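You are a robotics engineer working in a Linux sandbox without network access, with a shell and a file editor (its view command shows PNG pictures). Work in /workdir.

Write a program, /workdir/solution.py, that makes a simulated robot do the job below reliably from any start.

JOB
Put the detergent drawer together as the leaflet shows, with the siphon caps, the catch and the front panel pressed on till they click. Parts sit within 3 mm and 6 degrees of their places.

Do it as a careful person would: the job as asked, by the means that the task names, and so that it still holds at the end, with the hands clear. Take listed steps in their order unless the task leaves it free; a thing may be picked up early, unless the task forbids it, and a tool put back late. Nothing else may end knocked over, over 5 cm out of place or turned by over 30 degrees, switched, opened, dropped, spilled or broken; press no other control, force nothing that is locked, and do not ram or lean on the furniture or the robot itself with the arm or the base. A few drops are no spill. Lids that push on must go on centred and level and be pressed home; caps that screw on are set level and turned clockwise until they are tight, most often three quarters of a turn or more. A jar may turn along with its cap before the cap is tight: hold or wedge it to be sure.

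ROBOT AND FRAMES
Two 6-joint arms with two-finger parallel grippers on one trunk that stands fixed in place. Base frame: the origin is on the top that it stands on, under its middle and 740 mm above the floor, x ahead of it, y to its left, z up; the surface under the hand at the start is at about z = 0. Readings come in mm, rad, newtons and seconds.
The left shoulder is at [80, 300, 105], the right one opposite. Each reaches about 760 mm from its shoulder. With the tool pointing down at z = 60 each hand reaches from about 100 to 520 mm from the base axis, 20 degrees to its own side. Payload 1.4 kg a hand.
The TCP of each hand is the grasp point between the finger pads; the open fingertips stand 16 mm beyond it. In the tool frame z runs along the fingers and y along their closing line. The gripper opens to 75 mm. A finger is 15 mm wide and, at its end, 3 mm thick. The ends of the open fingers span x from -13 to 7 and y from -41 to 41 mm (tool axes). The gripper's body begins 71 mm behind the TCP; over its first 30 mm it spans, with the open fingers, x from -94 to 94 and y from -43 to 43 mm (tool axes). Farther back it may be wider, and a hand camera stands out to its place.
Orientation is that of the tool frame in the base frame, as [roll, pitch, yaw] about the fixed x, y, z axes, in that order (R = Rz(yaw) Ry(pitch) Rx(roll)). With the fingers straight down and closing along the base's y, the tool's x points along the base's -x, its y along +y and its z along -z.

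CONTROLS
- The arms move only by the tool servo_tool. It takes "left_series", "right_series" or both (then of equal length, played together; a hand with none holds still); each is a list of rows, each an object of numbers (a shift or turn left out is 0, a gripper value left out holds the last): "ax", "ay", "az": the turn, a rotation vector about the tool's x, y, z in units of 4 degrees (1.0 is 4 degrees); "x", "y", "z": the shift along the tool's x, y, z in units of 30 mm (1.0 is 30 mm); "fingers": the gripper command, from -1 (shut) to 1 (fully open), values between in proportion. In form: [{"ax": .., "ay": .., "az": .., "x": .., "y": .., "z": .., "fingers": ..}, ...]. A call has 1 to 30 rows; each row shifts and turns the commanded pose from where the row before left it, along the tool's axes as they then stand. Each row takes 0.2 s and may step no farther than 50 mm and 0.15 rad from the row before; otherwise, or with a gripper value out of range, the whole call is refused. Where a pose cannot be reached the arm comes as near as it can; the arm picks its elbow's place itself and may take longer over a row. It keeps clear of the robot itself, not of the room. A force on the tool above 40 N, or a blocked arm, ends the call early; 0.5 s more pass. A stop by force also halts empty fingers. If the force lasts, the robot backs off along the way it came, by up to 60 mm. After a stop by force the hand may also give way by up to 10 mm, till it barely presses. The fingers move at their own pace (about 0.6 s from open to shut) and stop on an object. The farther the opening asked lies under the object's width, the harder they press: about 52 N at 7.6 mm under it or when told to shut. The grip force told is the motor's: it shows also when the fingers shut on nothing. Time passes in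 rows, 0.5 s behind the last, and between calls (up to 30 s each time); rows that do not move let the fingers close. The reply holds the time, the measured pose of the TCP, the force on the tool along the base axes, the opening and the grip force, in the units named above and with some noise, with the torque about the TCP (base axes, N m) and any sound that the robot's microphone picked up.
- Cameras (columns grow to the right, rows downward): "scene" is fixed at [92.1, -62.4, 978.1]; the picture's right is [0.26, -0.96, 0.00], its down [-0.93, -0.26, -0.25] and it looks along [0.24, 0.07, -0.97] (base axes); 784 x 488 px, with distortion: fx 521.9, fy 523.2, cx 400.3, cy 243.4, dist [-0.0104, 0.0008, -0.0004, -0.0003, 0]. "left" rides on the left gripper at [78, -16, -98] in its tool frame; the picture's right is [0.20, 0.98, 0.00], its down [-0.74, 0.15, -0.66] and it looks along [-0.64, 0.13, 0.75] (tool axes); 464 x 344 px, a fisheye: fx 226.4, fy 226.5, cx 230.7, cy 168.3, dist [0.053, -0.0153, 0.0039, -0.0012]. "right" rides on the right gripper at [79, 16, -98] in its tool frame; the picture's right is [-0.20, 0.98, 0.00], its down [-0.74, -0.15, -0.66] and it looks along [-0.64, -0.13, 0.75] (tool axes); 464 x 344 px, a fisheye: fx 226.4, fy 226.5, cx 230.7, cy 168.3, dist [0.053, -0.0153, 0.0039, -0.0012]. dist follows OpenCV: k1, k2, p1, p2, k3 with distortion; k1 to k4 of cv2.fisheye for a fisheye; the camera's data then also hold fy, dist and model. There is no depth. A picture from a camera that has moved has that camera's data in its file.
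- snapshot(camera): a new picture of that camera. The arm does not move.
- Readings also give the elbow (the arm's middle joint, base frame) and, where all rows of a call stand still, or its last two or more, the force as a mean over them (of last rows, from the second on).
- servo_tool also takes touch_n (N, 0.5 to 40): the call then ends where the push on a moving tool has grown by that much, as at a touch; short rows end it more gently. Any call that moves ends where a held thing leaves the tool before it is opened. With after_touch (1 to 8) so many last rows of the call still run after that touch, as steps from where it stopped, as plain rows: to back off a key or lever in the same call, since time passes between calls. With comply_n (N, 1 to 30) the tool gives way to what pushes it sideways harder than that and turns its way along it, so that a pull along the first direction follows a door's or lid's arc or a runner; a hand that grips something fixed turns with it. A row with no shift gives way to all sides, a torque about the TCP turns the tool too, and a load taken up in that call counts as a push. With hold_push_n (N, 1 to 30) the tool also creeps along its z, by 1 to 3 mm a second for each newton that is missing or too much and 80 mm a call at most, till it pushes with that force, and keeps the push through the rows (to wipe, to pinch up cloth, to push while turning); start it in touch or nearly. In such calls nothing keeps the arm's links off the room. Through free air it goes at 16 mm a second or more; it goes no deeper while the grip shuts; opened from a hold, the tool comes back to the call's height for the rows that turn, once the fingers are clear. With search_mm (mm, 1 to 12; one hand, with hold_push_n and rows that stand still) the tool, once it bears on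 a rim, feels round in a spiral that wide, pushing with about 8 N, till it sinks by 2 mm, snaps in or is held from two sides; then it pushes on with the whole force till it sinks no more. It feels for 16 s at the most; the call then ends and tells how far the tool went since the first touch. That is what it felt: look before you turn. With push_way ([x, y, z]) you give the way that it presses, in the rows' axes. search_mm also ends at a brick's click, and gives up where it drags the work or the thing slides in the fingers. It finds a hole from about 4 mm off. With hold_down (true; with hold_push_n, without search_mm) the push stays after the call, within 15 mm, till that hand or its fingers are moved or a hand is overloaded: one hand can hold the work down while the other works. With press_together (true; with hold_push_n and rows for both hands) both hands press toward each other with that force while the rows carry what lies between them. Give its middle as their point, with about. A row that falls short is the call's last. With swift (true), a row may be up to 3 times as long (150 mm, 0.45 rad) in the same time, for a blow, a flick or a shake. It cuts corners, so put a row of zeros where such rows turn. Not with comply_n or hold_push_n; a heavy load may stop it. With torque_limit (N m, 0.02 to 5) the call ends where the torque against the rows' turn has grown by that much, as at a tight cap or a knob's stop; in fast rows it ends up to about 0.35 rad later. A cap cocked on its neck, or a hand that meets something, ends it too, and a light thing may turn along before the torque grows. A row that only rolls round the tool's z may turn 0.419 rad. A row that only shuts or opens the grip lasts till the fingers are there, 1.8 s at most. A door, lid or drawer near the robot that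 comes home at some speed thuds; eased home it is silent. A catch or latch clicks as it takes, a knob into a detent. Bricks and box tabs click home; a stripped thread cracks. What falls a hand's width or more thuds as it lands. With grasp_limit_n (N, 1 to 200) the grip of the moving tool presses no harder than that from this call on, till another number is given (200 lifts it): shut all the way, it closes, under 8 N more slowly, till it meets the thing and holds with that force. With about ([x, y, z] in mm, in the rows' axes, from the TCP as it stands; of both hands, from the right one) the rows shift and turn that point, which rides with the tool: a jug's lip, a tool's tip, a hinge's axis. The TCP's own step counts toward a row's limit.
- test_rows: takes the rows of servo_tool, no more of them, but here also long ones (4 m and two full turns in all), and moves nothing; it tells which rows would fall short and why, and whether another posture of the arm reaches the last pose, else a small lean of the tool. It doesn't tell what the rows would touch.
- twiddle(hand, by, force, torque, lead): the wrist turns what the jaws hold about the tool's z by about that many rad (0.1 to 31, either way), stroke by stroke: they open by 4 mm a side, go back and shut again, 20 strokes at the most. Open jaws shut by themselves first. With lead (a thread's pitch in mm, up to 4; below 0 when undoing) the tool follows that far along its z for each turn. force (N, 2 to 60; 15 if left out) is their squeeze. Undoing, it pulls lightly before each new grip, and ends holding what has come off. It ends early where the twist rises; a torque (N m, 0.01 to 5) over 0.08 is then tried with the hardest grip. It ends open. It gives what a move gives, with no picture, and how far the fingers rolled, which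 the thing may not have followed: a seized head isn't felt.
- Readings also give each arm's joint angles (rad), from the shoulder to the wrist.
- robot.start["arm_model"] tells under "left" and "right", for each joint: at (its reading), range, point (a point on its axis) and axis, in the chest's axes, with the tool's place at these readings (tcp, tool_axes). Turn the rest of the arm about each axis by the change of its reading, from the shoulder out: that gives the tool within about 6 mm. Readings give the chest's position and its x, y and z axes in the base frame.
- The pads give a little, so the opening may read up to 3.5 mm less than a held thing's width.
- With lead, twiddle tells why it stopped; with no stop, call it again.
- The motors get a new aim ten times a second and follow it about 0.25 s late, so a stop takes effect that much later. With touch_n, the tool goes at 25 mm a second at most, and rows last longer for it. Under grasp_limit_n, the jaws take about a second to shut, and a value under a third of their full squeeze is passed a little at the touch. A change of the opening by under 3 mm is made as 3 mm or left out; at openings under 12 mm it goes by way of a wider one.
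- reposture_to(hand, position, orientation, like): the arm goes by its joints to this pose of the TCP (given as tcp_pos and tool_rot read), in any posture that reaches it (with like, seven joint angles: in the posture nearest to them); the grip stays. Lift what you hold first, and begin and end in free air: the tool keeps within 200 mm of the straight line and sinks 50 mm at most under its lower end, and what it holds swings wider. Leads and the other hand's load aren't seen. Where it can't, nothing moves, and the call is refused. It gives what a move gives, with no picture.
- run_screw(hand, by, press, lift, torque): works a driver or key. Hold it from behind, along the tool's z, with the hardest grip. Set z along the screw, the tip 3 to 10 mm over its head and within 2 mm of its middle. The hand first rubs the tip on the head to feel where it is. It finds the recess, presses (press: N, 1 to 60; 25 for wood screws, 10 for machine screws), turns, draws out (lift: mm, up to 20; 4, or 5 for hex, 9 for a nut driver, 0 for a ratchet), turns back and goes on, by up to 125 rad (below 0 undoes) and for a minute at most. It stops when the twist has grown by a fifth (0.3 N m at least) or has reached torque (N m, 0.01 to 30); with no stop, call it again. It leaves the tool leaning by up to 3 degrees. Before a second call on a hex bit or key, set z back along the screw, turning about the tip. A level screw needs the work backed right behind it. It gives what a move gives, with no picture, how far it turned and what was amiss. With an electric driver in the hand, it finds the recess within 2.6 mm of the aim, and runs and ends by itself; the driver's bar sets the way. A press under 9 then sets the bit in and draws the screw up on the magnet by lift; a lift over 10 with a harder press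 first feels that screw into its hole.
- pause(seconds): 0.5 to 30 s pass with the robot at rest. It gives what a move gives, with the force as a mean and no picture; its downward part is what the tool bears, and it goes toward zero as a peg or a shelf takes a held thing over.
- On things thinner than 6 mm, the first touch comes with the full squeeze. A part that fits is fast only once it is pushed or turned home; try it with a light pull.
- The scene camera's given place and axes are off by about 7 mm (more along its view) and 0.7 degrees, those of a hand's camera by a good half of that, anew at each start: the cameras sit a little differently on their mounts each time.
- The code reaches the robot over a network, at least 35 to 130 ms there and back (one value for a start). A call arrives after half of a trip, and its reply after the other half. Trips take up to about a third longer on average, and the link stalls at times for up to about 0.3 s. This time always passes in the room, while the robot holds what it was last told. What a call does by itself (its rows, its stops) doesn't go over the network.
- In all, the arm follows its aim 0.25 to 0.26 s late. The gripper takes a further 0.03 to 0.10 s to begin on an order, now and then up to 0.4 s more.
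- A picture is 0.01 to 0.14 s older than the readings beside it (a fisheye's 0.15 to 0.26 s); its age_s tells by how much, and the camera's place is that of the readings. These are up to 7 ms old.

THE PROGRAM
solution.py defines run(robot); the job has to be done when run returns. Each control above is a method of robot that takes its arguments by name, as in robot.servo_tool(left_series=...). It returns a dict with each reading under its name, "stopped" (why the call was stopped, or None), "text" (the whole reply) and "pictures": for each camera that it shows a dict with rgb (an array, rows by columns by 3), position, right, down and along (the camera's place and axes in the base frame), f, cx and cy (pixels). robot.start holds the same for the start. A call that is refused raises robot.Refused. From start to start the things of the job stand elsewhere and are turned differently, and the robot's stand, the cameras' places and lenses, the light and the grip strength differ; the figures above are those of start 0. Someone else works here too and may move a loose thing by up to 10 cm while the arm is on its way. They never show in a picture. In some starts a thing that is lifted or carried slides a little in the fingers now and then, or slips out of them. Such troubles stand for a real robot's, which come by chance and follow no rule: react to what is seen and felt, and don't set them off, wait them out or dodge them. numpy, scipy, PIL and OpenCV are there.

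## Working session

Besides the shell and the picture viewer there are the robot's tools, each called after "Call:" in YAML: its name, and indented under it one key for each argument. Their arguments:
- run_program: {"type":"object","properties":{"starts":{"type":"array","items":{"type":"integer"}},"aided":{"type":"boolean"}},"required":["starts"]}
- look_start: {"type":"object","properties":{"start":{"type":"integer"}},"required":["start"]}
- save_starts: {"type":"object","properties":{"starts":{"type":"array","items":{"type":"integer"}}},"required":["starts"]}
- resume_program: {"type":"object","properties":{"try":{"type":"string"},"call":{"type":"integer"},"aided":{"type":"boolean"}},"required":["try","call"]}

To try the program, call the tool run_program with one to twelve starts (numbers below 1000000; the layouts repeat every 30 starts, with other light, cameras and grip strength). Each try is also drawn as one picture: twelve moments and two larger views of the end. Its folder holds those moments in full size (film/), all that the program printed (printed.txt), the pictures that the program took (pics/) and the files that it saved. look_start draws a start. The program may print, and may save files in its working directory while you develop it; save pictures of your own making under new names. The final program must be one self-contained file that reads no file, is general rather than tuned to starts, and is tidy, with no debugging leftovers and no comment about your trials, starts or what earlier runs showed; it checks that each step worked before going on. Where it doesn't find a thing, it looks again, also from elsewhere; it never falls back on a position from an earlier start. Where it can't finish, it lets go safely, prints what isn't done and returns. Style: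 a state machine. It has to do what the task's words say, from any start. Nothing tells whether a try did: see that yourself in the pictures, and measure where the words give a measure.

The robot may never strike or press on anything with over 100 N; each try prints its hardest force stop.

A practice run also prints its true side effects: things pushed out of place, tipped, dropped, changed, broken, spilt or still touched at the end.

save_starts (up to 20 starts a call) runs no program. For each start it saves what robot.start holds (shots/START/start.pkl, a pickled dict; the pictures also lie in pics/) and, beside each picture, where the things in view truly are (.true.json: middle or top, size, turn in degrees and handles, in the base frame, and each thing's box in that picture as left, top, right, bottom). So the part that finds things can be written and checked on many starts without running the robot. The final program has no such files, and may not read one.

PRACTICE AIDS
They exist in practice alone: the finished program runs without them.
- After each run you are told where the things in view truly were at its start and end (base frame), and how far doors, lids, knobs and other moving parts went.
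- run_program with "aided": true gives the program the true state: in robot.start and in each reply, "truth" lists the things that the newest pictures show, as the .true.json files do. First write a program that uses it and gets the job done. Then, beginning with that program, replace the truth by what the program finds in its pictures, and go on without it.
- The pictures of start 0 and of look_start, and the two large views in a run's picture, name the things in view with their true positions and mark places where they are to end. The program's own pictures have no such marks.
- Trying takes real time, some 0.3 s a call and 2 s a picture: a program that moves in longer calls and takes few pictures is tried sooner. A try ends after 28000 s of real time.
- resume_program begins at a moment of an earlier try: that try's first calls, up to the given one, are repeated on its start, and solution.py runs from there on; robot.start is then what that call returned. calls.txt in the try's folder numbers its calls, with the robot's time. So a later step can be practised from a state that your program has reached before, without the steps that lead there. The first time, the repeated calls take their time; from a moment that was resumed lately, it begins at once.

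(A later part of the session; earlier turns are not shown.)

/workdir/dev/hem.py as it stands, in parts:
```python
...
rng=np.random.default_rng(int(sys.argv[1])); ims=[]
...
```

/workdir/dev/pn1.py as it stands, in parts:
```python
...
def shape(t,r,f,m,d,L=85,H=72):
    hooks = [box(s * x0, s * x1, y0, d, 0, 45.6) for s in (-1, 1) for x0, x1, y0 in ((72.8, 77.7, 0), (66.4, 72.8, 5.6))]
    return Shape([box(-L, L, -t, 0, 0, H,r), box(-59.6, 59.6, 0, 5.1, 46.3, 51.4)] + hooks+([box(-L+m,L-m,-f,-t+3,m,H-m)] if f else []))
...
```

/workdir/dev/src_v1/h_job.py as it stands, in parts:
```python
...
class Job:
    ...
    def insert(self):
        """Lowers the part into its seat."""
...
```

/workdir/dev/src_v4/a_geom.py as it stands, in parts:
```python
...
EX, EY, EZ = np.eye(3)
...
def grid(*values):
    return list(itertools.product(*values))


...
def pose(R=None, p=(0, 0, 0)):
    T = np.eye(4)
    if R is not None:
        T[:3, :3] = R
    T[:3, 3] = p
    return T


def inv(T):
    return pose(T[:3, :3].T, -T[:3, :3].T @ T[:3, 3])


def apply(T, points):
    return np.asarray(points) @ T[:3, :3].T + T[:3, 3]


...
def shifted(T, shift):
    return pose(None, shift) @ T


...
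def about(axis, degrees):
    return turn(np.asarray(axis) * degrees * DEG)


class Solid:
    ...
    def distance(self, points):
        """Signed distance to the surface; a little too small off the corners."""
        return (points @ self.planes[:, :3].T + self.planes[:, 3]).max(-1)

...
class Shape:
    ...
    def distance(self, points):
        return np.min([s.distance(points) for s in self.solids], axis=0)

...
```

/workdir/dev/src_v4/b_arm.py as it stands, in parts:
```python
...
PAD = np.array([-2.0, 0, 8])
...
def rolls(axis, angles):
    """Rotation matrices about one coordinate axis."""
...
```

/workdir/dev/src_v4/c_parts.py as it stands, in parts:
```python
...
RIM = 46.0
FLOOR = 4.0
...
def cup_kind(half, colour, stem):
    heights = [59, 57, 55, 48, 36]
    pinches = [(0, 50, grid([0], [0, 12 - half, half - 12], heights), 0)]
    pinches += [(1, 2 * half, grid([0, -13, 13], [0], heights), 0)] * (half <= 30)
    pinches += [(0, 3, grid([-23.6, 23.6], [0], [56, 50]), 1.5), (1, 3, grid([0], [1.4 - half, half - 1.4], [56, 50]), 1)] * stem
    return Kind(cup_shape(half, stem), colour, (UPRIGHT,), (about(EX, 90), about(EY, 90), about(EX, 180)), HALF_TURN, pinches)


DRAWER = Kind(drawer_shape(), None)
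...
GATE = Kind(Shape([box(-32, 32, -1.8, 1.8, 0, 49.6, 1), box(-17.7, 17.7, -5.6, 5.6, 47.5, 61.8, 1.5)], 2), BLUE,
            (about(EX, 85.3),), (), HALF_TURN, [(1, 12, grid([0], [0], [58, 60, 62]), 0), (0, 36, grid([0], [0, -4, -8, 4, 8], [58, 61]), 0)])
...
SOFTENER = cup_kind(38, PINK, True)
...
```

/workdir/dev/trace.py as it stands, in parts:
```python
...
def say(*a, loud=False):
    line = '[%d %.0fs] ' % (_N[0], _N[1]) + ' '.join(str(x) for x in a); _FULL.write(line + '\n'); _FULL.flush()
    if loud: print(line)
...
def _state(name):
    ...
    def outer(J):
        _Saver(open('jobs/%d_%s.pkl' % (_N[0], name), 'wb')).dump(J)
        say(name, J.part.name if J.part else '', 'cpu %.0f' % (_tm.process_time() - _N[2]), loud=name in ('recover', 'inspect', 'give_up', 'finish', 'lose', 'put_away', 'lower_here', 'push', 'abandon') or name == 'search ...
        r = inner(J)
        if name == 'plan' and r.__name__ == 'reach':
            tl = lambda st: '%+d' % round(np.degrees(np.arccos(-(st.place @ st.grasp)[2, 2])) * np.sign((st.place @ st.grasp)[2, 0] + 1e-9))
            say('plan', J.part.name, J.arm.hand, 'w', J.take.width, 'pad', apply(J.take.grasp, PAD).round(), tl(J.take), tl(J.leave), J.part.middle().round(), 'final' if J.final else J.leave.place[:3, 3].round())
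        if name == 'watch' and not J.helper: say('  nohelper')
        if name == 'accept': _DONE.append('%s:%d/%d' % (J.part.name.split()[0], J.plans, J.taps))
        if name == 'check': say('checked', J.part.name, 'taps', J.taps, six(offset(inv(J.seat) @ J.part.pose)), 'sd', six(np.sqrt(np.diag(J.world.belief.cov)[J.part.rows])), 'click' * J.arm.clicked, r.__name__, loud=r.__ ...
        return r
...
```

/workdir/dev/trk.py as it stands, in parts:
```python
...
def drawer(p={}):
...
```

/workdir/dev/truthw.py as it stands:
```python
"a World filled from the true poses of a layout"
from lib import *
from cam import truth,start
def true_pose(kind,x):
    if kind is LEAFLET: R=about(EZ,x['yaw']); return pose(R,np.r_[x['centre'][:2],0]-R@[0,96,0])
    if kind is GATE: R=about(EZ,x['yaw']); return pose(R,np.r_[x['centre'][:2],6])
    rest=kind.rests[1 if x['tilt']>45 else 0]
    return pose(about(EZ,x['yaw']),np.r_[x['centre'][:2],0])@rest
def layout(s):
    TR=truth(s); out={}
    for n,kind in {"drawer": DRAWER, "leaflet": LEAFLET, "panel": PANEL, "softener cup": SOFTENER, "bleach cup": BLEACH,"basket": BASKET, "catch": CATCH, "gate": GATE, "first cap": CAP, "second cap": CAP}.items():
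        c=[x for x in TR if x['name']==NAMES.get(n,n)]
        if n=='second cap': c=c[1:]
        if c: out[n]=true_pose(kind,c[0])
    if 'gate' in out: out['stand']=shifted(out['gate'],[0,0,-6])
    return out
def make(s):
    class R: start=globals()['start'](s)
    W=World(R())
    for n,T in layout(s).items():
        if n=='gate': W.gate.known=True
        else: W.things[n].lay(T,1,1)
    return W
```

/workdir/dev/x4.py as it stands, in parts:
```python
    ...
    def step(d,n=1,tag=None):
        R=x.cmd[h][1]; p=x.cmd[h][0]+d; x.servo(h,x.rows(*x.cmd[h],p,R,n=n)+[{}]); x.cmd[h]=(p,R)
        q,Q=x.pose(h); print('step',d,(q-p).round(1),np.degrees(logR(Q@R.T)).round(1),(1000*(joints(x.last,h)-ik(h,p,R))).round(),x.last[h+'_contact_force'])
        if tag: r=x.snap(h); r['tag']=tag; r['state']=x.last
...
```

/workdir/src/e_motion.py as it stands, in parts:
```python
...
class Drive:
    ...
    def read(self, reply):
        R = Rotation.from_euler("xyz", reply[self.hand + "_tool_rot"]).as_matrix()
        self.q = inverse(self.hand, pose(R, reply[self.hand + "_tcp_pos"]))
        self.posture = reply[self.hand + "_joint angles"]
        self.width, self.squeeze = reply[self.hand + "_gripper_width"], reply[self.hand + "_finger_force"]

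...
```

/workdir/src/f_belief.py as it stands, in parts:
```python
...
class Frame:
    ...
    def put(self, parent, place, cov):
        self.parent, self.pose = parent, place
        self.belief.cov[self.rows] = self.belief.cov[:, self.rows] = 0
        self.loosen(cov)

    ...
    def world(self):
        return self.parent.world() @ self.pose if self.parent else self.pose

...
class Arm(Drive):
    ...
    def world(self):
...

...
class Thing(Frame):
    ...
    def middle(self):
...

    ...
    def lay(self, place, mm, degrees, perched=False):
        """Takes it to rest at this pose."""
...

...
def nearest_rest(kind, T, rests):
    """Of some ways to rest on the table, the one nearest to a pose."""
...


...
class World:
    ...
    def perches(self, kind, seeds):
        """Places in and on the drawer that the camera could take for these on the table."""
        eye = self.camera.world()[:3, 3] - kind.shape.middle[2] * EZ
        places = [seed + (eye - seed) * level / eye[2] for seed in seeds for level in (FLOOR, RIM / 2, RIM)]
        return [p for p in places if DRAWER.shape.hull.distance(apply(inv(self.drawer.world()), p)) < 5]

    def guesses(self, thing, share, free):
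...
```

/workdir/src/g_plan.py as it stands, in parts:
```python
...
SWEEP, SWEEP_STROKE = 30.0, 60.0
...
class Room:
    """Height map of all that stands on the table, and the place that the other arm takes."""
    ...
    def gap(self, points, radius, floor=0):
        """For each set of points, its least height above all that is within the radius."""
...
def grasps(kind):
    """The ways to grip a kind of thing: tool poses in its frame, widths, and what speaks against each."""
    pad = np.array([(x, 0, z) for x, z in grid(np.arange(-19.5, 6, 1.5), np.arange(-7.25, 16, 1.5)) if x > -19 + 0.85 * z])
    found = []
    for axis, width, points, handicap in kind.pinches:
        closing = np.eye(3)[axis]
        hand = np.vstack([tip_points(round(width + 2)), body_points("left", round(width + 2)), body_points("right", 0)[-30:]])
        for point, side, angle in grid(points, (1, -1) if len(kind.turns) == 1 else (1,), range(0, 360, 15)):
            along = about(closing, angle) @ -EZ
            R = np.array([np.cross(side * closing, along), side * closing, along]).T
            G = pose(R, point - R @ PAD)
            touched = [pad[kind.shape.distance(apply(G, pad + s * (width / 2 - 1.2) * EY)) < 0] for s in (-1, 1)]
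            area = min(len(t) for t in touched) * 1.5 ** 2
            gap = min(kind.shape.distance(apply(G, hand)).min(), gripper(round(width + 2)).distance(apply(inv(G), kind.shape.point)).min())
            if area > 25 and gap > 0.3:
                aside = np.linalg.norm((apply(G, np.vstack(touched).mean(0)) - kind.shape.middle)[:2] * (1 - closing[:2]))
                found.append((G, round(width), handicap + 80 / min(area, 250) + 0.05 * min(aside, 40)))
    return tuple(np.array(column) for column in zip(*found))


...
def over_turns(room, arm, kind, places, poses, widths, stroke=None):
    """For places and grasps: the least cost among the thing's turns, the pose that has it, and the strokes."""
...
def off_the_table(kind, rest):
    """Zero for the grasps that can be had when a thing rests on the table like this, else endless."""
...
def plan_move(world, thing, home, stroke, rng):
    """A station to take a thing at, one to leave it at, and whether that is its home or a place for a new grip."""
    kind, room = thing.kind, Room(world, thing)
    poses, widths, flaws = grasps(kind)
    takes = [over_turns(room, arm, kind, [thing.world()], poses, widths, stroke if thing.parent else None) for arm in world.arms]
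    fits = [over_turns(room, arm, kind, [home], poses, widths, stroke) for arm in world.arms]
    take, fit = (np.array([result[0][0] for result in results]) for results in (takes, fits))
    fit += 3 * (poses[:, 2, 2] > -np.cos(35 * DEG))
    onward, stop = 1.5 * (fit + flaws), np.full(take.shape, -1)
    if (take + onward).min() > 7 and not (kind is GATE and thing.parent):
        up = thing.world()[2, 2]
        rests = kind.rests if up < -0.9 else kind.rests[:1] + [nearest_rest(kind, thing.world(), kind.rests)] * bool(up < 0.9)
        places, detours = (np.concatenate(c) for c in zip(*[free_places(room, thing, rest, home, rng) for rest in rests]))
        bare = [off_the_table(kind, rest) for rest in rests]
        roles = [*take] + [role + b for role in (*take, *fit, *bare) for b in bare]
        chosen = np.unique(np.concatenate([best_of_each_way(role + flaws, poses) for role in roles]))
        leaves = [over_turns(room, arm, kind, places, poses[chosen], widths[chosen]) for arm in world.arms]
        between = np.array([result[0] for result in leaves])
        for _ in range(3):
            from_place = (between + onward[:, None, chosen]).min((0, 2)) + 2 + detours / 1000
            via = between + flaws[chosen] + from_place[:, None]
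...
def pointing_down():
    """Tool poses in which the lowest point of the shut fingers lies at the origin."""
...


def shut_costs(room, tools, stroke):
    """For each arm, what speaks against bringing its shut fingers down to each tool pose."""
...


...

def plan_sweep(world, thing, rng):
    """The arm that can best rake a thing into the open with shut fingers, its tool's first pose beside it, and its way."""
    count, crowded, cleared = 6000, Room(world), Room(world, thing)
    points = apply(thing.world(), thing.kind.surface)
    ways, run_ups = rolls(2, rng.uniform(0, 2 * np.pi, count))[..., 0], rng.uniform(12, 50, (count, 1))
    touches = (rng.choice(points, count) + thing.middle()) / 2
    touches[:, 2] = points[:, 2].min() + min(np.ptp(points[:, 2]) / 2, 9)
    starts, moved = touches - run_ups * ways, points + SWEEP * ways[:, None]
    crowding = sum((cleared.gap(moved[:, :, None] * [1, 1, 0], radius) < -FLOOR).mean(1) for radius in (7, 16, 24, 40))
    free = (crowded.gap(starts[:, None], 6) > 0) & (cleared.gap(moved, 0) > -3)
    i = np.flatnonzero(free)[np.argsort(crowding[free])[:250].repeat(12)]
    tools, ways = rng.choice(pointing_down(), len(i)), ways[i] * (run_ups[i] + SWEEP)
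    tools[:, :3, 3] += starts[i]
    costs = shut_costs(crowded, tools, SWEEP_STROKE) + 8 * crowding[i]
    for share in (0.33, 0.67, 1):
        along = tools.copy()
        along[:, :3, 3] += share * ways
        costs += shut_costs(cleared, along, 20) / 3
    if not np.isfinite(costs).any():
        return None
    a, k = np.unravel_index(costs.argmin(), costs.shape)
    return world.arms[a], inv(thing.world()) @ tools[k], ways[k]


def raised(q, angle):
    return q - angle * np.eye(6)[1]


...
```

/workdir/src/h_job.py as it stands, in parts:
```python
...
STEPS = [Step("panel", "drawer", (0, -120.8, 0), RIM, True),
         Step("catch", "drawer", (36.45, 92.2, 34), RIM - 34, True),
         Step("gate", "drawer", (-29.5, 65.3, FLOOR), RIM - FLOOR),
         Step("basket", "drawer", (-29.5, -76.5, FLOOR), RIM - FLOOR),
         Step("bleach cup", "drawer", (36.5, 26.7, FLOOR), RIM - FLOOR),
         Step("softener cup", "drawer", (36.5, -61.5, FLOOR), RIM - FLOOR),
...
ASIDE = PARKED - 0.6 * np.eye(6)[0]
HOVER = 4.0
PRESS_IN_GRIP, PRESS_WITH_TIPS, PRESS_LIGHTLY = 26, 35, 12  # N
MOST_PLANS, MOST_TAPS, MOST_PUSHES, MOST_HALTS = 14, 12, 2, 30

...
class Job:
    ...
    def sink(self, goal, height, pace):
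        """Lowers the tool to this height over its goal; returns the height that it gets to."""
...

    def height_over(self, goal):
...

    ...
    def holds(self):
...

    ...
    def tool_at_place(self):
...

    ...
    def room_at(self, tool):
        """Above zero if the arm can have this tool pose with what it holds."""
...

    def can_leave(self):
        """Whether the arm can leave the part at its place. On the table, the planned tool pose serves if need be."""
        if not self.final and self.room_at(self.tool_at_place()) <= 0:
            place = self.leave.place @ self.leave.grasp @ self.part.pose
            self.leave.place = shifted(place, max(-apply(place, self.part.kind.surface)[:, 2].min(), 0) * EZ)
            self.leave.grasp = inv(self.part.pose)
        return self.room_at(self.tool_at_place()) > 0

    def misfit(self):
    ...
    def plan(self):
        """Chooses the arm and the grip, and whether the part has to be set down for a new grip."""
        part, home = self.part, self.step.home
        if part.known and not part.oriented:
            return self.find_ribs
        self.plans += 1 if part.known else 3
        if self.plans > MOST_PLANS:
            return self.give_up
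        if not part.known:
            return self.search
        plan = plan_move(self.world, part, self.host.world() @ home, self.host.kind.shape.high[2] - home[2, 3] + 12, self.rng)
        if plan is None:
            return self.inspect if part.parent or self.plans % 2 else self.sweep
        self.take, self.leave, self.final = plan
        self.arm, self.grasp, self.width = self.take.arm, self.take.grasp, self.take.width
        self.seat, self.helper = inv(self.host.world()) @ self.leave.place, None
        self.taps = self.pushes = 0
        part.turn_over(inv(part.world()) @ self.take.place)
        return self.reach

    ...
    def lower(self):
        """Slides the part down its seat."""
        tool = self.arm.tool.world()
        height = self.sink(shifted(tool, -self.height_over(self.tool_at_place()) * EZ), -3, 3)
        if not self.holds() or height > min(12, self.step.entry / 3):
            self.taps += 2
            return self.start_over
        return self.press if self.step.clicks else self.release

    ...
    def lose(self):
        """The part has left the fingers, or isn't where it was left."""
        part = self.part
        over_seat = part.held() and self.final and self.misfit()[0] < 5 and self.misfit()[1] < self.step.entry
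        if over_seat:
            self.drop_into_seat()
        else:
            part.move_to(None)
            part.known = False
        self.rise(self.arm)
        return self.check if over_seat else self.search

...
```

View /workdir/view/a.png

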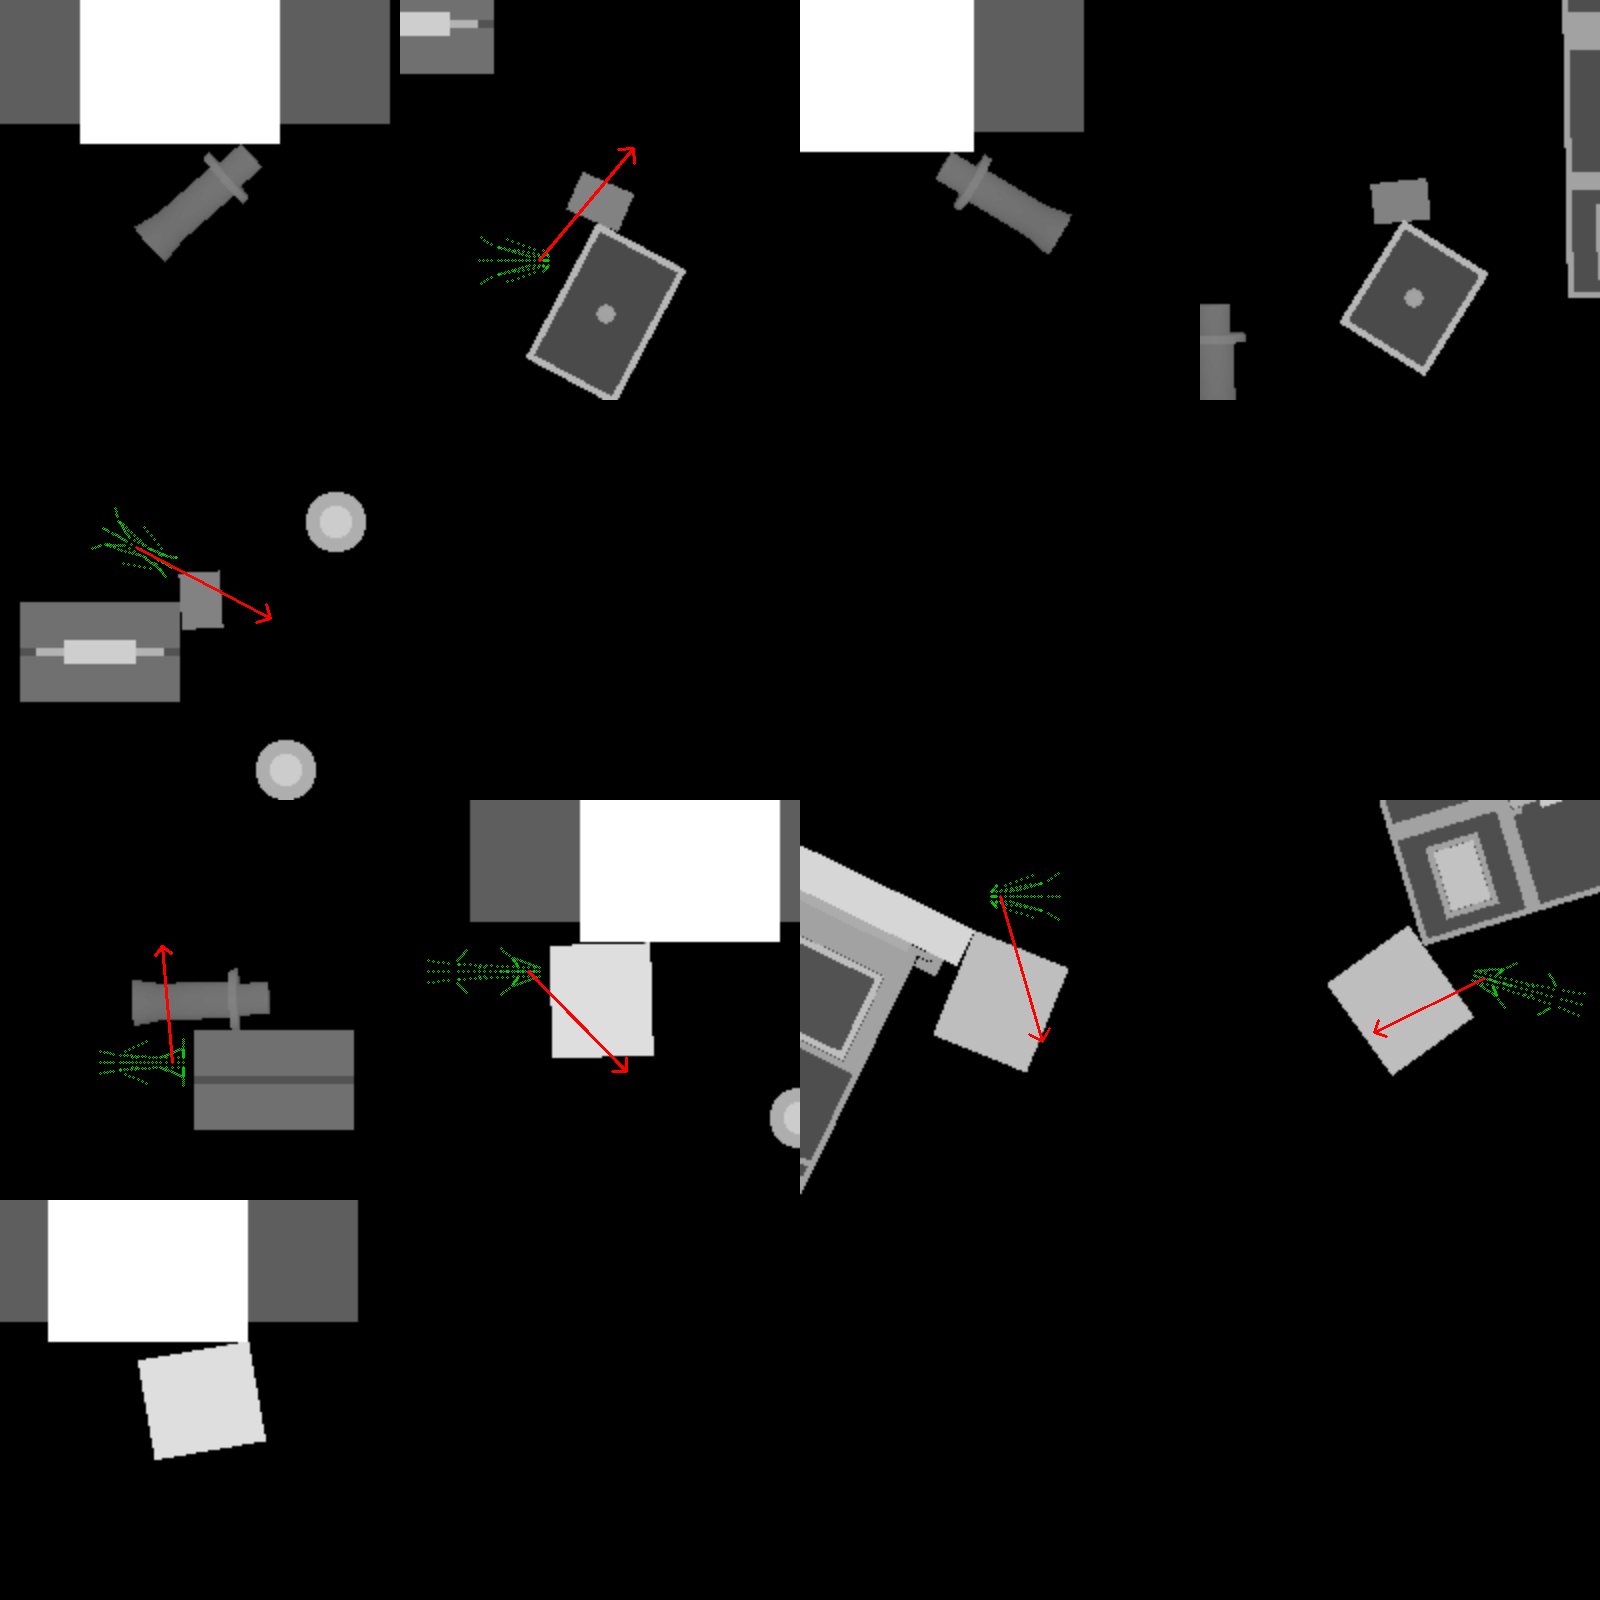

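```bash
cd /workdir; python3 - <<'E'
def sub(f,a,b):
    s=open('src/'+f).read(); assert s.count(a)==1,(f,a,s.count(a)); open('src/'+f,'w').write(s.replace(a,b))
s=open('src/g_plan.py').read()
a=s.index('def plan_sweep'); b=s.index('def raised')
s=s[:a]+'''def plan_sweep(world, thing, rng):
    """The arm that can best rake a thing into the open with shut fingers, its tool's first pose beside it, and its way."""
    count, crowded, cleared = 12000, Room(world), Room(world, thing)
    points, ways = apply(thing.world(), thing.kind.surface), rolls(2, rng.uniform(0, 2 * np.pi, count))[..., 0]
    touches = (rng.choice(points, count) + thing.middle()) / 2
    touches[:, 2] = points[:, 2].min() + min(np.ptp(points[:, 2]) / 2, 9)
    paths = np.linspace(touches - rng.uniform(12, 60, (count, 1)) * ways, touches + SWEEP * ways, 6, axis=1)
    moved = points + SWEEP * ways[:, None]
    i = np.flatnonzero((crowded.gap(paths[:, :1], 7) > 0) & (cleared.gap(paths, 7) > 0) & (cleared.gap(moved, 0) > -3))[:1000].repeat(6)
    crowding = sum((cleared.gap(moved[i, :, None] * [1, 1, 0], radius) < -FLOOR).mean(1) for radius in (7, 16, 24, 40))
    tools = rng.choice(pointing_down(), (len(i), 1)).repeat(6, 1)
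    tools[..., :3, 3] += paths[i]
    costs = 8 * crowding + shut_costs(crowded, tools[:, 0], SWEEP_STROKE) + sum(shut_costs(cleared, tools[:, k], 20) for k in range(1, 6)) / 5
    if not np.isfinite(costs).any():
        return None
    a, k = np.unravel_index(costs.argmin(), costs.shape)
    return world.arms[a], inv(thing.world()) @ tools[k, 0], paths[i[k], -1] - paths[i[k], 0]


'''+s[b:]
open('src/g_plan.py','w').write(s)
E
cd dev; (timeout 550 python3 hem.py 1 60 > /tmp/h1 2>&1 & timeout 550 python3 hem.py 3 60 > /tmp/h2 2>&1; wait); cat /tmp/h1 /tmp/h2 | grep -v "grip [0-9.]*s$"; cat /tmp/h1 /tmp/h2 | wc -l; ls /workdir/runs/019_start150/jobs | grep -E "^30[0-9]"
```

```text
23 first cap [ 138. -290.   14.] up 0.1 NONE 2.3s NOSWEEP 0.8s
3 catch [440.  57.  14.] up -1.0 NONE 2.6s sweep 1.1s then grip
21 catch [ 456. -179.   10.] up 0.0 NONE 1.2s sweep 1.0s then grip
3 first cap [ 193. -114.   14.] up 0.1 NONE 2.3s sweep 1.7s then grip
28 bleach cup [544. -95.  28.] up -1.0 NONE 2.1s sweep 0.8s then grip
11 catch [ 508. -175.   14.] up -1.0 NONE 2.0s sweep 0.4s then NONE
1 softener cup [  60. -149.   25.] up 0.0 NONE 1.2s sweep 2.3s then NONE
13 first cap [ 121. -245.   14.] up 0.1 NONE 3.0s NOSWEEP 0.3s
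11 softener cup [ 576. -215.   25.] up 0.0 NONE 1.0s sweep 0.7s then NONE
0 bleach cup [515. -18.  28.] up -1.0 NONE 3.5s sweep 0.8s then grip
24 basket [504. 224.  25.] up 0.0 NONE 1.4s sweep 1.2s then grip
3 catch [594.  27.  15.] up 0.0 NONE 1.1s sweep 0.3s then grip
13 first cap [ 131. -334.   14.] up 0.1 NONE 2.6s NOSWEEP 0.9s
15 softener cup [514.  -3.  25.] up 0.0 NONE 1.2s sweep 0.8s then NONE
29 softener cup [ 157. -354.   25.] up 0.0 NONE 1.1s sweep 1.3s then NONE
6 first cap [199. 118.  14.] up 0.1 NONE 3.0s sweep 0.9s then grip
20 softener cup [ 469. -186.   25.] up 0.0 NONE 0.9s sweep 1.7s then NONE
103
300_grip.pkl
302_lose.pkl
302_recover.pkl
302_start_over.pkl
303_search.pkl
305_inspect.pkl
305_plan.pkl
307_inspect.pkl
307_plan.pkl
309_inspect.pkl
309_plan.pkl
```

```bash
cd /workdir; python3 - <<'E'
def sub(f,a,b):
    s=open('src/'+f).read(); assert s.count(a)==1,(f,a,s.count(a)); open('src/'+f,'w').write(s.replace(a,b))
sub('c_parts.py','''    pinches += [(1, 2 * half, grid([0, -13, 13], [0], heights), 0)] * (half <= 30)
''','''    pinches += [(1, 2 * half, grid([0, -13, 13], [0], heights), 0) if half <= 30 else (2, 55.8, grid([-21, 21], [-34, 34], [27.9]), 0)]
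''')
sub('g_plan.py','''            along = about(closing, angle) @ -EZ
''','''            along = about(closing, angle) @ (-EZ if axis < 2 else EX)
''')
sub('g_plan.py','''        up = thing.world()[2, 2]
        rests = kind.rests if up < -0.9 else kind.rests[:1] + [nearest_rest(kind, thing.world(), kind.rests)] * bool(up < 0.9)
''','''        up, rest = thing.world()[2, 2], nearest_rest(kind, thing.world(), kind.rests)
        rests = kind.rests[:1] if up > 0.9 else kind.rests if up < -0.9 or kind is SOFTENER else [kind.rests[0], rest]
''')
sub('g_plan.py','''    tools[..., :3, 3] += paths[i]
    costs = 8 * crowding + shut_costs(crowded, tools[:, 0], SWEEP_STROKE) + sum(shut_costs(cleared, tools[:, k], 20) for k in range(1, 6)) / 5
''','''    tools[..., :3, 3] += paths[i]
    costs = shut_costs(crowded, tools[:, 0], SWEEP_STROKE) + sum(shut_costs(cleared, tools[:, k], 20) for k in range(1, 6)) / 5
    costs += 8 * crowding + np.abs(moved[i, :, 0].mean(1) - 320) / 20
''')
E
cat > dev/rests.py <<'E'
"every kind in every rest at random free places: whole chain of regrips"
from truthw import *
rng=np.random.default_rng(int(sys.argv[1]))
for k in eval(sys.argv[2]):
  st=STEPS[k]
  for r in range(9):
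    res=[]
    for trial in range(int(sys.argv[3])):
        n=rng.integers(30); W=make(n)
        for a in W.arms: a.q=ASIDE.copy()
        for s in STEPS[:k]: W.things[s.part].put(W.things[s.host],s.home,0); W.things[s.part].fitted=True
        t=W.things[st.part]; host=W.things[st.host]; kind=t.kind
        if r>=len(kind.rests): break
        t.lay(pose(about(EZ,rng.uniform(0,360)),t.middle()*[1,1,0]+[0,-60*(kind is GATE),0])@kind.rests[r],1,1); t.handled=True
        home=host.world()@st.home; stroke=host.kind.shape.high[2]-st.home[2,3]+12; t0=time.time(); out='loop'
        for i in range(7):
            p=plan_move(W,t,home,stroke,rng)
            if p is None: out='NONE%d'%i; break
            if p[2]: out=str(i); break
            t.lay(p[1].place,1,1)
        res.append(out)
    if res: print(st.part,r,*res,'%.0fs'%(time.time()-t0),flush=True)
E
cd dev; (timeout 560 python3 rests.py 1 "[5,4]" 8 > /tmp/h1 2>&1 & timeout 560 python3 rests.py 3 "[1,2,3]" 8 > /tmp/h2 2>&1; wait); cat /tmp/h1 /tmp/h2
```

```text
softener cup 0 0 0 0 0 0 0 0 0 0s
softener cup 1 1 2 1 1 2 2 1 1 3s
softener cup 2 1 2 2 2 1 2 1 1 3s
softener cup 3 3 2 2 2 3 2 2 3 11s
bleach cup 0 0 0 0 0 0 0 0 0 0s
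bleach cup 1 0 2 2 1 1 1 1 2 3s
bleach cup 2 2 1 1 1 1 2 1 2 3s
bleach cup 3 1 2 2 2 2 2 2 2 4s
catch 0 0 0 0 0 0 0 0 0 0s
catch 1 2 2 2 2 1 2 1 2 2s
catch 2 1 2 2 2 1 1 2 2 3s
catch 3 2 2 3 2 4 2 3 4 7s
gate 0 0 NONE0 NONE0 NONE0 NONE0 NONE0 NONE0 NONE0 1s
basket 0 0 0 0 0 0 0 0 0 0s
basket 1 1 1 1 1 1 1 2 2 3s
basket 2 1 2 1 2 1 1 2 2 3s
basket 3 2 2 2 2 3 2 3 3 7s
```

```bash
cd /workdir/dev; sed -i 's/\[0,-60\*(kind is GATE),0\]/[-70*(kind is GATE),-70*(kind is GATE),0]/' rests.py; (timeout 560 python3 rests.py 1 "[2]" 24 > /tmp/h1 2>&1 & timeout 560 python3 rests.py 3 "[0,6]" 12 > /tmp/h2 2>&1; wait); cat /tmp/h1 /tmp/h2
```

```text
gate 0 NONE0 NONE0 NONE0 NONE0 NONE0 NONE0 NONE0 NONE0 NONE0 NONE0 NONE0 NONE0 NONE0 NONE0 NONE0 NONE0 NONE0 0 NONE0 NONE0 NONE0 NONE0 NONE0 NONE0 1s
panel 0 0 0 0 1 0 0 0 1 0 0 0 0 0s
panel 1 2 1 2 1 2 1 1 1 2 1 2 2 2s
first cap 0 0 0 0 0 0 0 0 0 0 0 0 0 0s
first cap 1 1 1 2 2 1 2 1 1 2 1 1 1 4s
```

```bash
cd /workdir/dev; cat > /tmp/g.py <<'E'
import sys; sys.path.insert(0,'/workdir/dev')
from truthw import *
rng=np.random.default_rng(0)
poses,widths,flaws=grasps(GATE); print(len(poses))
bare=off_the_table(GATE,GATE.rests[0])
W=make(0); st=STEPS[2]
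for a in W.arms: a.q=ASIDE.copy()
t=W.gate; t.lay(pose(about(EZ,40),[280,-330,0])@GATE.rests[0],1,1); room=Room(W,t)
print(GATE.rests[0])
take=[over_turns(room,a,GATE,[t.world()],poses,widths)[0][0] for a in W.arms]
fit=[over_turns(room,a,GATE,[W.drawer.world()@st.home],poses,widths,54)[0][0] for a in W.arms]
for k,G in enumerate(poses):
    print(k,widths[k],apply(G,PAD).round(),'z',G[:3,2].round(2),'x',G[:3,0].round(2),'flaw %.1f'%flaws[k],'bare',bare[k],'take %.1f %.1f'%(take[0][k],take[1][k]),'fit %.1f %.1f'%(fit[0][k],fit[1][k])) if widths[k]>20 and (np.isfinite(bare[k]) or np.isfinite(min(fit[0][k],fit[1][k])) and abs(G[1,2])>.45) else 0
E
python3 /tmp/g.py
```

```text
182
[[ 1.    0.    0.   -0.  ]
 [ 0.    0.08 -1.   30.8 ]
 [ 0.    1.    0.08  1.79]
 [ 0.    0.    0.    1.  ]]
76 36 [ 0.  0. 61.] z [ 0.    0.5  -0.87] x [-0.    0.87  0.5 ] flaw 0.9 bare inf take inf inf fit 0.5 inf
85 36 [ 0.  0. 61.] z [ 0.   -0.5  -0.87] x [ 0.    0.87 -0.5 ] flaw 0.8 bare inf take inf inf fit 1.4 1.4
89 36 [ 0. -4. 58.] z [ 0.    0.5  -0.87] x [-0.    0.87  0.5 ] flaw 0.8 bare inf take inf inf fit 0.9 inf
95 36 [ 0. -4. 61.] z [ 0.    0.5  -0.87] x [-0.    0.87  0.5 ] flaw 1.0 bare inf take inf inf fit 0.4 inf
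99 36 [ 0. -4. 61.] z [ 0.  1. -0.] x [-0.  0.  1.] flaw 1.1 bare 0.0 take inf inf fit inf inf
100 36 [ 0. -4. 61.] z [0.   0.97 0.26] x [ 0.   -0.26  0.97] flaw 1.0 bare 0.0 take inf inf fit inf inf
105 36 [ 0. -4. 61.] z [ 0.   -0.71 -0.71] x [ 0.    0.71 -0.71] flaw 1.1 bare inf take inf inf fit 2.1 2.1
109 36 [ 0. -8. 58.] z [ 0.    0.5  -0.87] x [-0.    0.87  0.5 ] flaw 1.5 bare inf take inf inf fit 0.3 inf
110 36 [ 0. -8. 58.] z [ 0.    0.71 -0.71] x [-0.    0.71  0.71] flaw 1.5 bare 0.0 take inf inf fit inf inf
111 36 [ 0. -8. 58.] z [ 0.    0.87 -0.5 ] x [-0.    0.5   0.87] flaw 1.4 bare 0.0 take inf inf fit inf inf
112 36 [ 0. -8. 58.] z [ 0.    0.97 -0.26] x [-0.    0.26  0.97] flaw 1.6 bare 0.0 take inf inf fit inf inf
113 36 [ 0. -8. 58.] z [ 0.  1. -0.] x [-0.  0.  1.] flaw 1.5 bare 0.0 take inf inf fit inf inf
114 36 [ 0. -8. 58.] z [0.   0.97 0.26] x [ 0.   -0.26  0.97] flaw 1.6 bare 0.0 take inf inf fit inf inf
115 36 [ 0. -8. 58.] z [0.   0.87 0.5 ] x [ 0.   -0.5   0.87] flaw 1.5 bare 0.0 take inf inf fit inf inf
118 36 [ 0. -8. 58.] z [ 0.   -0.71 -0.71] x [ 0.    0.71 -0.71] flaw 1.3 bare inf take inf inf fit 1.9 1.9
119 36 [ 0. -8. 58.] z [ 0.   -0.5  -0.87] x [ 0.    0.87 -0.5 ] flaw 1.5 bare inf take inf inf fit 1.4 1.4
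122 36 [ 0. -8. 61.] z [ 0.    0.5  -0.87] x [-0.    0.87  0.5 ] flaw 1.9 bare inf take inf inf fit 0.3 inf
123 36 [ 0. -8. 61.] z [ 0.    0.71 -0.71] x [-0.    0.71  0.71] flaw 2.0 bare 0.0 take inf inf fit inf inf
124 36 [ 0. -8. 61.] z [ 0.    0.87 -0.5 ] x [-0.    0.5   0.87] flaw 2.0 bare 0.0 take inf inf fit inf inf
125 36 [ 0. -8. 61.] z [ 0.    0.97 -0.26] x [-0.    0.26  0.97] flaw 2.4 bare 0.0 take inf inf fit inf inf
126 36 [ 0. -8. 61.] z [ 0.  1. -0.] x [-0.  0.  1.] flaw 2.0 bare 0.0 take inf inf fit inf inf
127 36 [ 0. -8. 61.] z [0.   0.97 0.26] x [ 0.   -0.26  0.97] flaw 2.3 bare 0.0 take inf inf fit inf inf
128 36 [ 0. -8. 61.] z [0.   0.87 0.5 ] x [ 0.   -0.5   0.87] flaw 1.7 bare 0.0 take inf inf fit inf inf
132 36 [ 0. -8. 61.] z [ 0.   -0.71 -0.71] x [ 0.    0.71 -0.71] flaw 2.4 bare inf take inf inf fit 1.6 1.6
133 36 [ 0. -8. 61.] z [ 0.   -0.5  -0.87] x [ 0.    0.87 -0.5 ] flaw 2.4 bare inf take inf inf fit 0.9 0.9
137 36 [ 0.  4. 58.] z [ 0.    0.5  -0.87] x [-0.    0.87  0.5 ] flaw 0.7 bare inf take inf inf fit 1.1 inf
139 36 [ 0.  4. 58.] z [ 0.   -0.5  -0.87] x [ 0.    0.87 -0.5 ] flaw 0.8 bare inf take inf inf fit 1.4 1.4
143 36 [ 0.  4. 61.] z [ 0.    0.5  -0.87] x [-0.    0.87  0.5 ] flaw 1.0 bare inf take inf inf fit 0.6 inf
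149 36 [ 0.  4. 61.] z [ 0. -1.  0.] x [ 0. -0. -1.] flaw 1.2 bare 0.0 take inf 1.1 fit inf inf
150 36 [ 0.  4. 61.] z [ 0.   -0.97 -0.26] x [ 0.    0.26 -0.97] flaw 1.1 bare 0.0 take inf 1.4 fit inf inf
151 36 [ 0.  4. 61.] z [ 0.   -0.71 -0.71] x [ 0.    0.71 -0.71] flaw 1.1 bare inf take inf inf fit 1.6 1.6
152 36 [ 0.  4. 61.] z [ 0.   -0.5  -0.87] x [ 0.    0.87 -0.5 ] flaw 1.2 bare inf take inf inf fit 0.9 0.9
156 36 [ 0.  8. 58.] z [ 0.    0.5  -0.87] x [-0.    0.87  0.5 ] flaw 0.8 bare inf take inf inf fit 0.7 inf
160 36 [ 0.  8. 58.] z [ 0.   -0.87  0.5 ] x [ 0.   -0.5  -0.87] flaw 1.5 bare 0.0 take inf inf fit inf inf
161 36 [ 0.  8. 58.] z [ 0.   -0.97  0.26] x [ 0.   -0.26 -0.97] flaw 1.5 bare 0.0 take inf 2.0 fit inf inf
162 36 [ 0.  8. 58.] z [ 0.   -0.87 -0.5 ] x [ 0.    0.5  -0.87] flaw 1.5 bare 0.0 take inf 0.3 fit inf inf
163 36 [ 0.  8. 58.] z [ 0.   -0.71 -0.71] x [ 0.    0.71 -0.71] flaw 1.6 bare inf take inf inf fit 1.9 1.9
164 36 [ 0.  8. 58.] z [ 0.   -0.5  -0.87] x [ 0.    0.87 -0.5 ] flaw 1.6 bare inf take inf inf fit 0.9 0.9
168 36 [ 0.  8. 61.] z [ 0.    0.5  -0.87] x [-0.    0.87  0.5 ] flaw 1.2 bare inf take inf inf fit 0.7 inf
174 36 [ 0.  8. 61.] z [ 0.   -0.87  0.5 ] x [ 0.   -0.5  -0.87] flaw 2.1 bare 0.0 take inf inf fit inf inf
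175 36 [ 0.  8. 61.] z [ 0.   -0.97  0.26] x [ 0.   -0.26 -0.97] flaw 1.9 bare 0.0 take inf 1.5 fit inf inf
176 36 [ 0.  8. 61.] z [ 0. -1.  0.] x [ 0. -0. -1.] flaw 1.9 bare 0.0 take inf 0.3 fit inf inf
177 36 [ 0.  8. 61.] z [ 0.   -0.97 -0.26] x [ 0.    0.26 -0.97] flaw 1.9 bare 0.0 take inf 0.7 fit inf inf
178 36 [ 0.  8. 61.] z [ 0.   -0.87 -0.5 ] x [ 0.    0.5  -0.87] flaw 1.9 bare 0.0 take inf 0.3 fit inf inf
179 36 [ 0.  8. 61.] z [ 0.   -0.71 -0.71] x [ 0.    0.71 -0.71] flaw 2.3 bare inf take inf inf fit 1.6 1.6
180 36 [ 0.  8. 61.] z [ 0.   -0.5  -0.87] x [ 0.    0.87 -0.5 ] flaw 2.4 bare inf take inf inf fit 0.9 0.9
```

```bash
cd /workdir; python3 - <<'E'
def sub(f,a,b):
    s=open('src/'+f).read(); assert s.count(a)==1,(f,a,s.count(a)); open('src/'+f,'w').write(s.replace(a,b))
sub('g_plan.py','''        for point, side, angle in grid(points, (1, -1) if len(kind.turns) == 1 else (1,), range(0, 360, 15)):
''','''        for point, side, angle in grid(points, (1, -1) if len(kind.turns) == 1 else (1,), np.arange(0, 360, 7.5 if kind is GATE else 15)):
''')
E
cd dev; sed -i 's/p=plan_move(W,t,home,stroke,rng)$/p=plan_move(W,t,home,stroke,rng) or (not st.clicks and plan_move(W,t,shifted(home,DROP*EZ),stroke-DROP,rng)) or None/; s/^rng=/DROP=float(os.environ.get("DROP",14)); rng=/' rests.py;  (DROP=12 timeout 560 python3 rests.py 1 "[2]" 40 > /tmp/h1 2>&1 & DROP=20 timeout 560 python3 rests.py 1 "[2]" 40 > /tmp/h2 2>&1; wait); cat /tmp/h1 /tmp/h2
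```

```text
gate 0 0 1 1 1 0 1 0 1 1 0 2 1 0 1 1 0 1 1 0 1 1 0 1 1 0 1 0 1 2 0 1 1 1 2 1 1 0 2 0 1 4s
gate 0 0 1 1 1 0 1 0 1 1 0 2 1 0 1 1 0 1 1 0 1 1 0 1 1 0 1 0 1 2 0 1 1 1 2 1 1 0 2 0 1 5s
```

```bash
cd /workdir/dev; sed -i 's/^            if p\[2\]: out=str(i); break/            if p[2]: out=str(i)+("(%.0f)"%np.degrees(np.arccos(-p[0].grasp[2,2])) if kind is GATE else ""); break/' rests.py; (DROP=0 timeout 560 python3 rests.py 1 "[2]" 40 > /tmp/h1 2>&1 & DROP=0 timeout 560 python3 rests.py 2 "[2]" 40 > /tmp/h2 2>&1; wait); cat /tmp/h1 /tmp/h2
```

```text
gate 0 NONE0 NONE0 NONE0 NONE0 NONE0 NONE0 NONE0 NONE0 NONE0 NONE0 NONE0 NONE0 0(60) NONE0 NONE0 NONE0 NONE0 0(60) NONE0 NONE0 0(67) NONE0 NONE0 NONE0 NONE0 NONE0 NONE0 NONE0 NONE0 NONE0 NONE0 NONE0 NONE0 NONE0 NONE0 NONE0 NONE0 NONE0 NONE0 NONE0 2s
gate 0 NONE0 NONE0 0(52) NONE0 NONE0 NONE0 NONE0 NONE0 NONE0 NONE0 NONE0 NONE0 NONE0 NONE0 NONE0 NONE0 NONE0 NONE0 NONE0 0(67) NONE0 NONE0 NONE0 NONE0 NONE0 NONE0 NONE0 NONE0 NONE0 NONE0 NONE0 NONE0 NONE0 NONE0 NONE0 NONE0 NONE0 NONE0 NONE0 NONE0 2s
```

```bash
cd /workdir; python3 - <<'E'
def sub(f,a,b):
    s=open('src/'+f).read(); assert s.count(a)==1,(f,a,s.count(a)); open('src/'+f,'w').write(s.replace(a,b))
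sub('h_job.py','''        plan = plan_move(self.world, part, self.host.world() @ home, self.host.kind.shape.high[2] - home[2, 3] + 12, self.rng)
        if plan is None:
            return self.inspect if part.parent or self.plans % 2 else self.sweep
''','''        for self.spare in (0,) if self.step.clicks else (0, SPARE):
            home = shifted(self.step.home, self.spare * EZ)
            plan = plan_move(self.world, part, self.host.world() @ home, self.host.kind.shape.high[2] - home[2, 3] + 12, self.rng)
            if plan:
                break
        else:
            return self.inspect if part.parent or self.plans % 2 else self.sweep
''')
sub('h_job.py','''        part, home = self.part, self.step.home
''','''        part = self.part
''')
sub('h_job.py','''        self.seat, self.helper = inv(self.host.world()) @ self.leave.place, None
''','''        self.seat, self.helper = shifted(inv(self.host.world()) @ self.leave.place, -self.spare * EZ), None
''')
sub('h_job.py','''        return self.room_at(self.tool_at_place()) > 0
''','''        return self.room_at(shifted(self.tool_at_place(), self.spare * self.final * EZ)) > 0
''')
sub('h_job.py','''        height = self.sink(shifted(tool, -self.height_over(self.tool_at_place()) * EZ), -3, 3)
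        if not self.holds() or height > min(12, self.step.entry / 3):
''','''        height = self.sink(shifted(tool, -self.height_over(self.tool_at_place()) * EZ), self.spare or -3, 3)
        if not self.holds() or height > self.spare + min(12, self.step.entry / 3):
''')
sub('h_job.py','''HOVER = 4.0
''','''HOVER = 4.0
SPARE = 14.0  # mm that a loose part may slide down its seat alone where the hand can't go all the way
''')
sub('f_belief.py','''        """Places in and on the drawer that the camera could take for these on the table."""
        eye = self.camera.world()[:3, 3] - kind.shape.middle[2] * EZ
        places = [seed + (eye - seed) * level / eye[2] for seed in seeds for level in (FLOOR, RIM / 2, RIM)]
        return [p for p in places if DRAWER.shape.hull.distance(apply(inv(self.drawer.world()), p)) < 5]
''','''        """Places in, on and against the drawer and the stand that the camera could take for these on the table."""
        eye = self.camera.world()[:3, 3] - kind.shape.middle[2] * EZ
        levels = grid([self.drawer], (FLOOR, RIM / 2, RIM)) + grid([self.stand], (10, 21))
        places = [(under, seed + (eye - seed) * level / eye[2]) for seed in seeds for under, level in levels if under.known]
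        return [p for under, p in places if under.kind.shape.hull.distance(apply(inv(under.world()), p)) < 15]
''')
sub('../dev/trace.py',"""'push', 'abandon')""","""'push', 'abandon', 'sweep')""")
sub('../dev/trace.py',"""        r = inner(J)
        if name == 'plan'""","""        try: r = inner(J)
        except Exception as e:
            if not isinstance(e, Halted): import traceback; say('BUG', traceback.format_exc(), loud=True)
            raise
        if name == 'plan'""")
E
dev/build.sh "LIMIT=3000\nOVERLAYS=True\nRESUME=('019_start150',307,'plan')\ndef resumed(J):\n    J.berth=None; J.plans=1; del J.steps[1:]; return lambda: J.plan"
```

```text
(no output)
```

Call:
resume_program:
  try: "019_start150"
  call: 307
  aided: true

```text
start 150: the program ran to its end; ended at 515 s after 1 calls; force stops 0; side effects: none; picture: runs/020_start150/film.png
truly, at the start (base frame, mm): detergent drawer middle [278.0, 41.0, 23.0], turned -73.0 degrees; softener cup middle [57.0, -114.0, 28.0], turned -145.0 degrees; bleach cup middle [472.0, -24.0, 28.0], turned -19.0 degrees; tablet basket middle [310.0, 374.0, 28.0], turned 64.0 degrees; liquid gate middle [348.0, -260.0, 37.0], turned -90.0 degrees; siphon cap middle [241.0, -213.0, 34.0], turned -108.0 degrees; siphon cap middle [347.0, -171.0, 14.0], turned -56.0 degrees; release catch middle [316.0, -101.0, 14.0], turned -91.0 degrees; drawer front panel middle [234.0, 243.0, 15.0], turned 159.0 degrees; detergent drawer leaflet middle [654.0, 38.0, 133.0], turned -93.0 degrees
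truly, at the end (base frame, mm): detergent drawer middle [279.0, 43.0, 23.0], turned -73.0 degrees; softener cup middle [231.0, -9.0, 32.0], turned 107.0 degrees; bleach cup middle [315.0, 15.0, 32.0], turned -73.0 degrees; tablet basket middle [197.0, 49.0, 32.0], turned -73.0 degrees; liquid gate middle [333.0, 90.0, 35.0], turned -74.0 degrees; siphon cap middle [241.0, -214.0, 34.0], turned -107.0 degrees; siphon cap middle [263.0, -208.0, 14.0], turned 39.0 degrees; release catch middle [378.0, 34.0, 48.0], turned -73.0 degrees; drawer front panel middle [159.0, 6.0, 36.0], turned -73.0 degrees
halted: Can't get local object 'resumed.<locals>.<lambda>'
halted: Can't get local object 'resumed.<locals>.<lambda>'
halted: Can't get local object 'resumed.<locals>.<lambda>'
halted: Can't get local object 'resumed.<locals>.<lambda>'
halted: Can't get local object 'resumed.<locals>.<lambda>'
halted: Can't get local object 'resumed.<locals>.<lambda>'
halted: Can't get local object 'resumed.<locals>.<lambda>'
halted: Can't get local object 'resumed.<locals>.<lambda>'
halted: Can't get local object 'resumed.<locals>.<lambda>'
halted: Can't get local object 'resumed.<locals>.<lambda>'
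halted: Can't get local object 'resumed.<locals>.<lambda>'
halted: Can't get local object 'resumed.<locals>.<lambda>'
halted: Can't get local object 'resumed.<locals>.<lambda>'
halted: Can't get local object 'resumed.<locals>.<lambda>'
halted: Can't get local object 'resumed.<locals>.<lambda>'
halted: Can't get local object 'resumed.<locals>.<lambda>'
halted: Can't get local object 'resumed.<locals>.<lambda>'
halted: Can't get local object 'resumed.<locals>.<lambda>'
halted: Can't get local object 'resumed.<locals>.<lambda>'
halted: Can't get local object 'resumed.<locals>.<lambda>'
halted: Can't get local object 'resumed.<locals>.<lambda>'
halted: Can't get local object 'resumed.<locals>.<lambda>'
halted: Can't get local object 'resumed.<locals>.<lambda>'
halted: Can't get local object 'resumed.<locals>.<lambda>'
halted: Can't get local object 'resumed.<locals>.<lambda>'
halted: Can't get local object 'resumed.<locals>.<lambda>'
halted: Can't get local object 'resumed.<locals>.<lambda>'
halted: Can't get local object 'resumed.<locals>.<lambda>'
halted: Can't get local object 'resumed.<locals>.<lambda>'
halted: Can't get local object 'resumed.<locals>.<lambda>'
halted: Can't get local object 'resumed.<locals>.<lambda>'
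halted: Can't get local object 'resumed.<locals>.<lambda>'
halted: Can't get local object 'resumed.<locals>.<lambda>'
halted: Can't get local object 'resumed.<locals>.<lambda>'
halted: Can't get local object 'resumed.<locals>.<lambda>'
halted: Can't get local object 'resumed.<locals>.<lambda>'
halted: Can't get local object 'resumed.<locals>.<lambda>'
halted: Can't get local object 'resumed.<locals>.<lambda>'
not done: first cap
[307 0s] plans/taps
```

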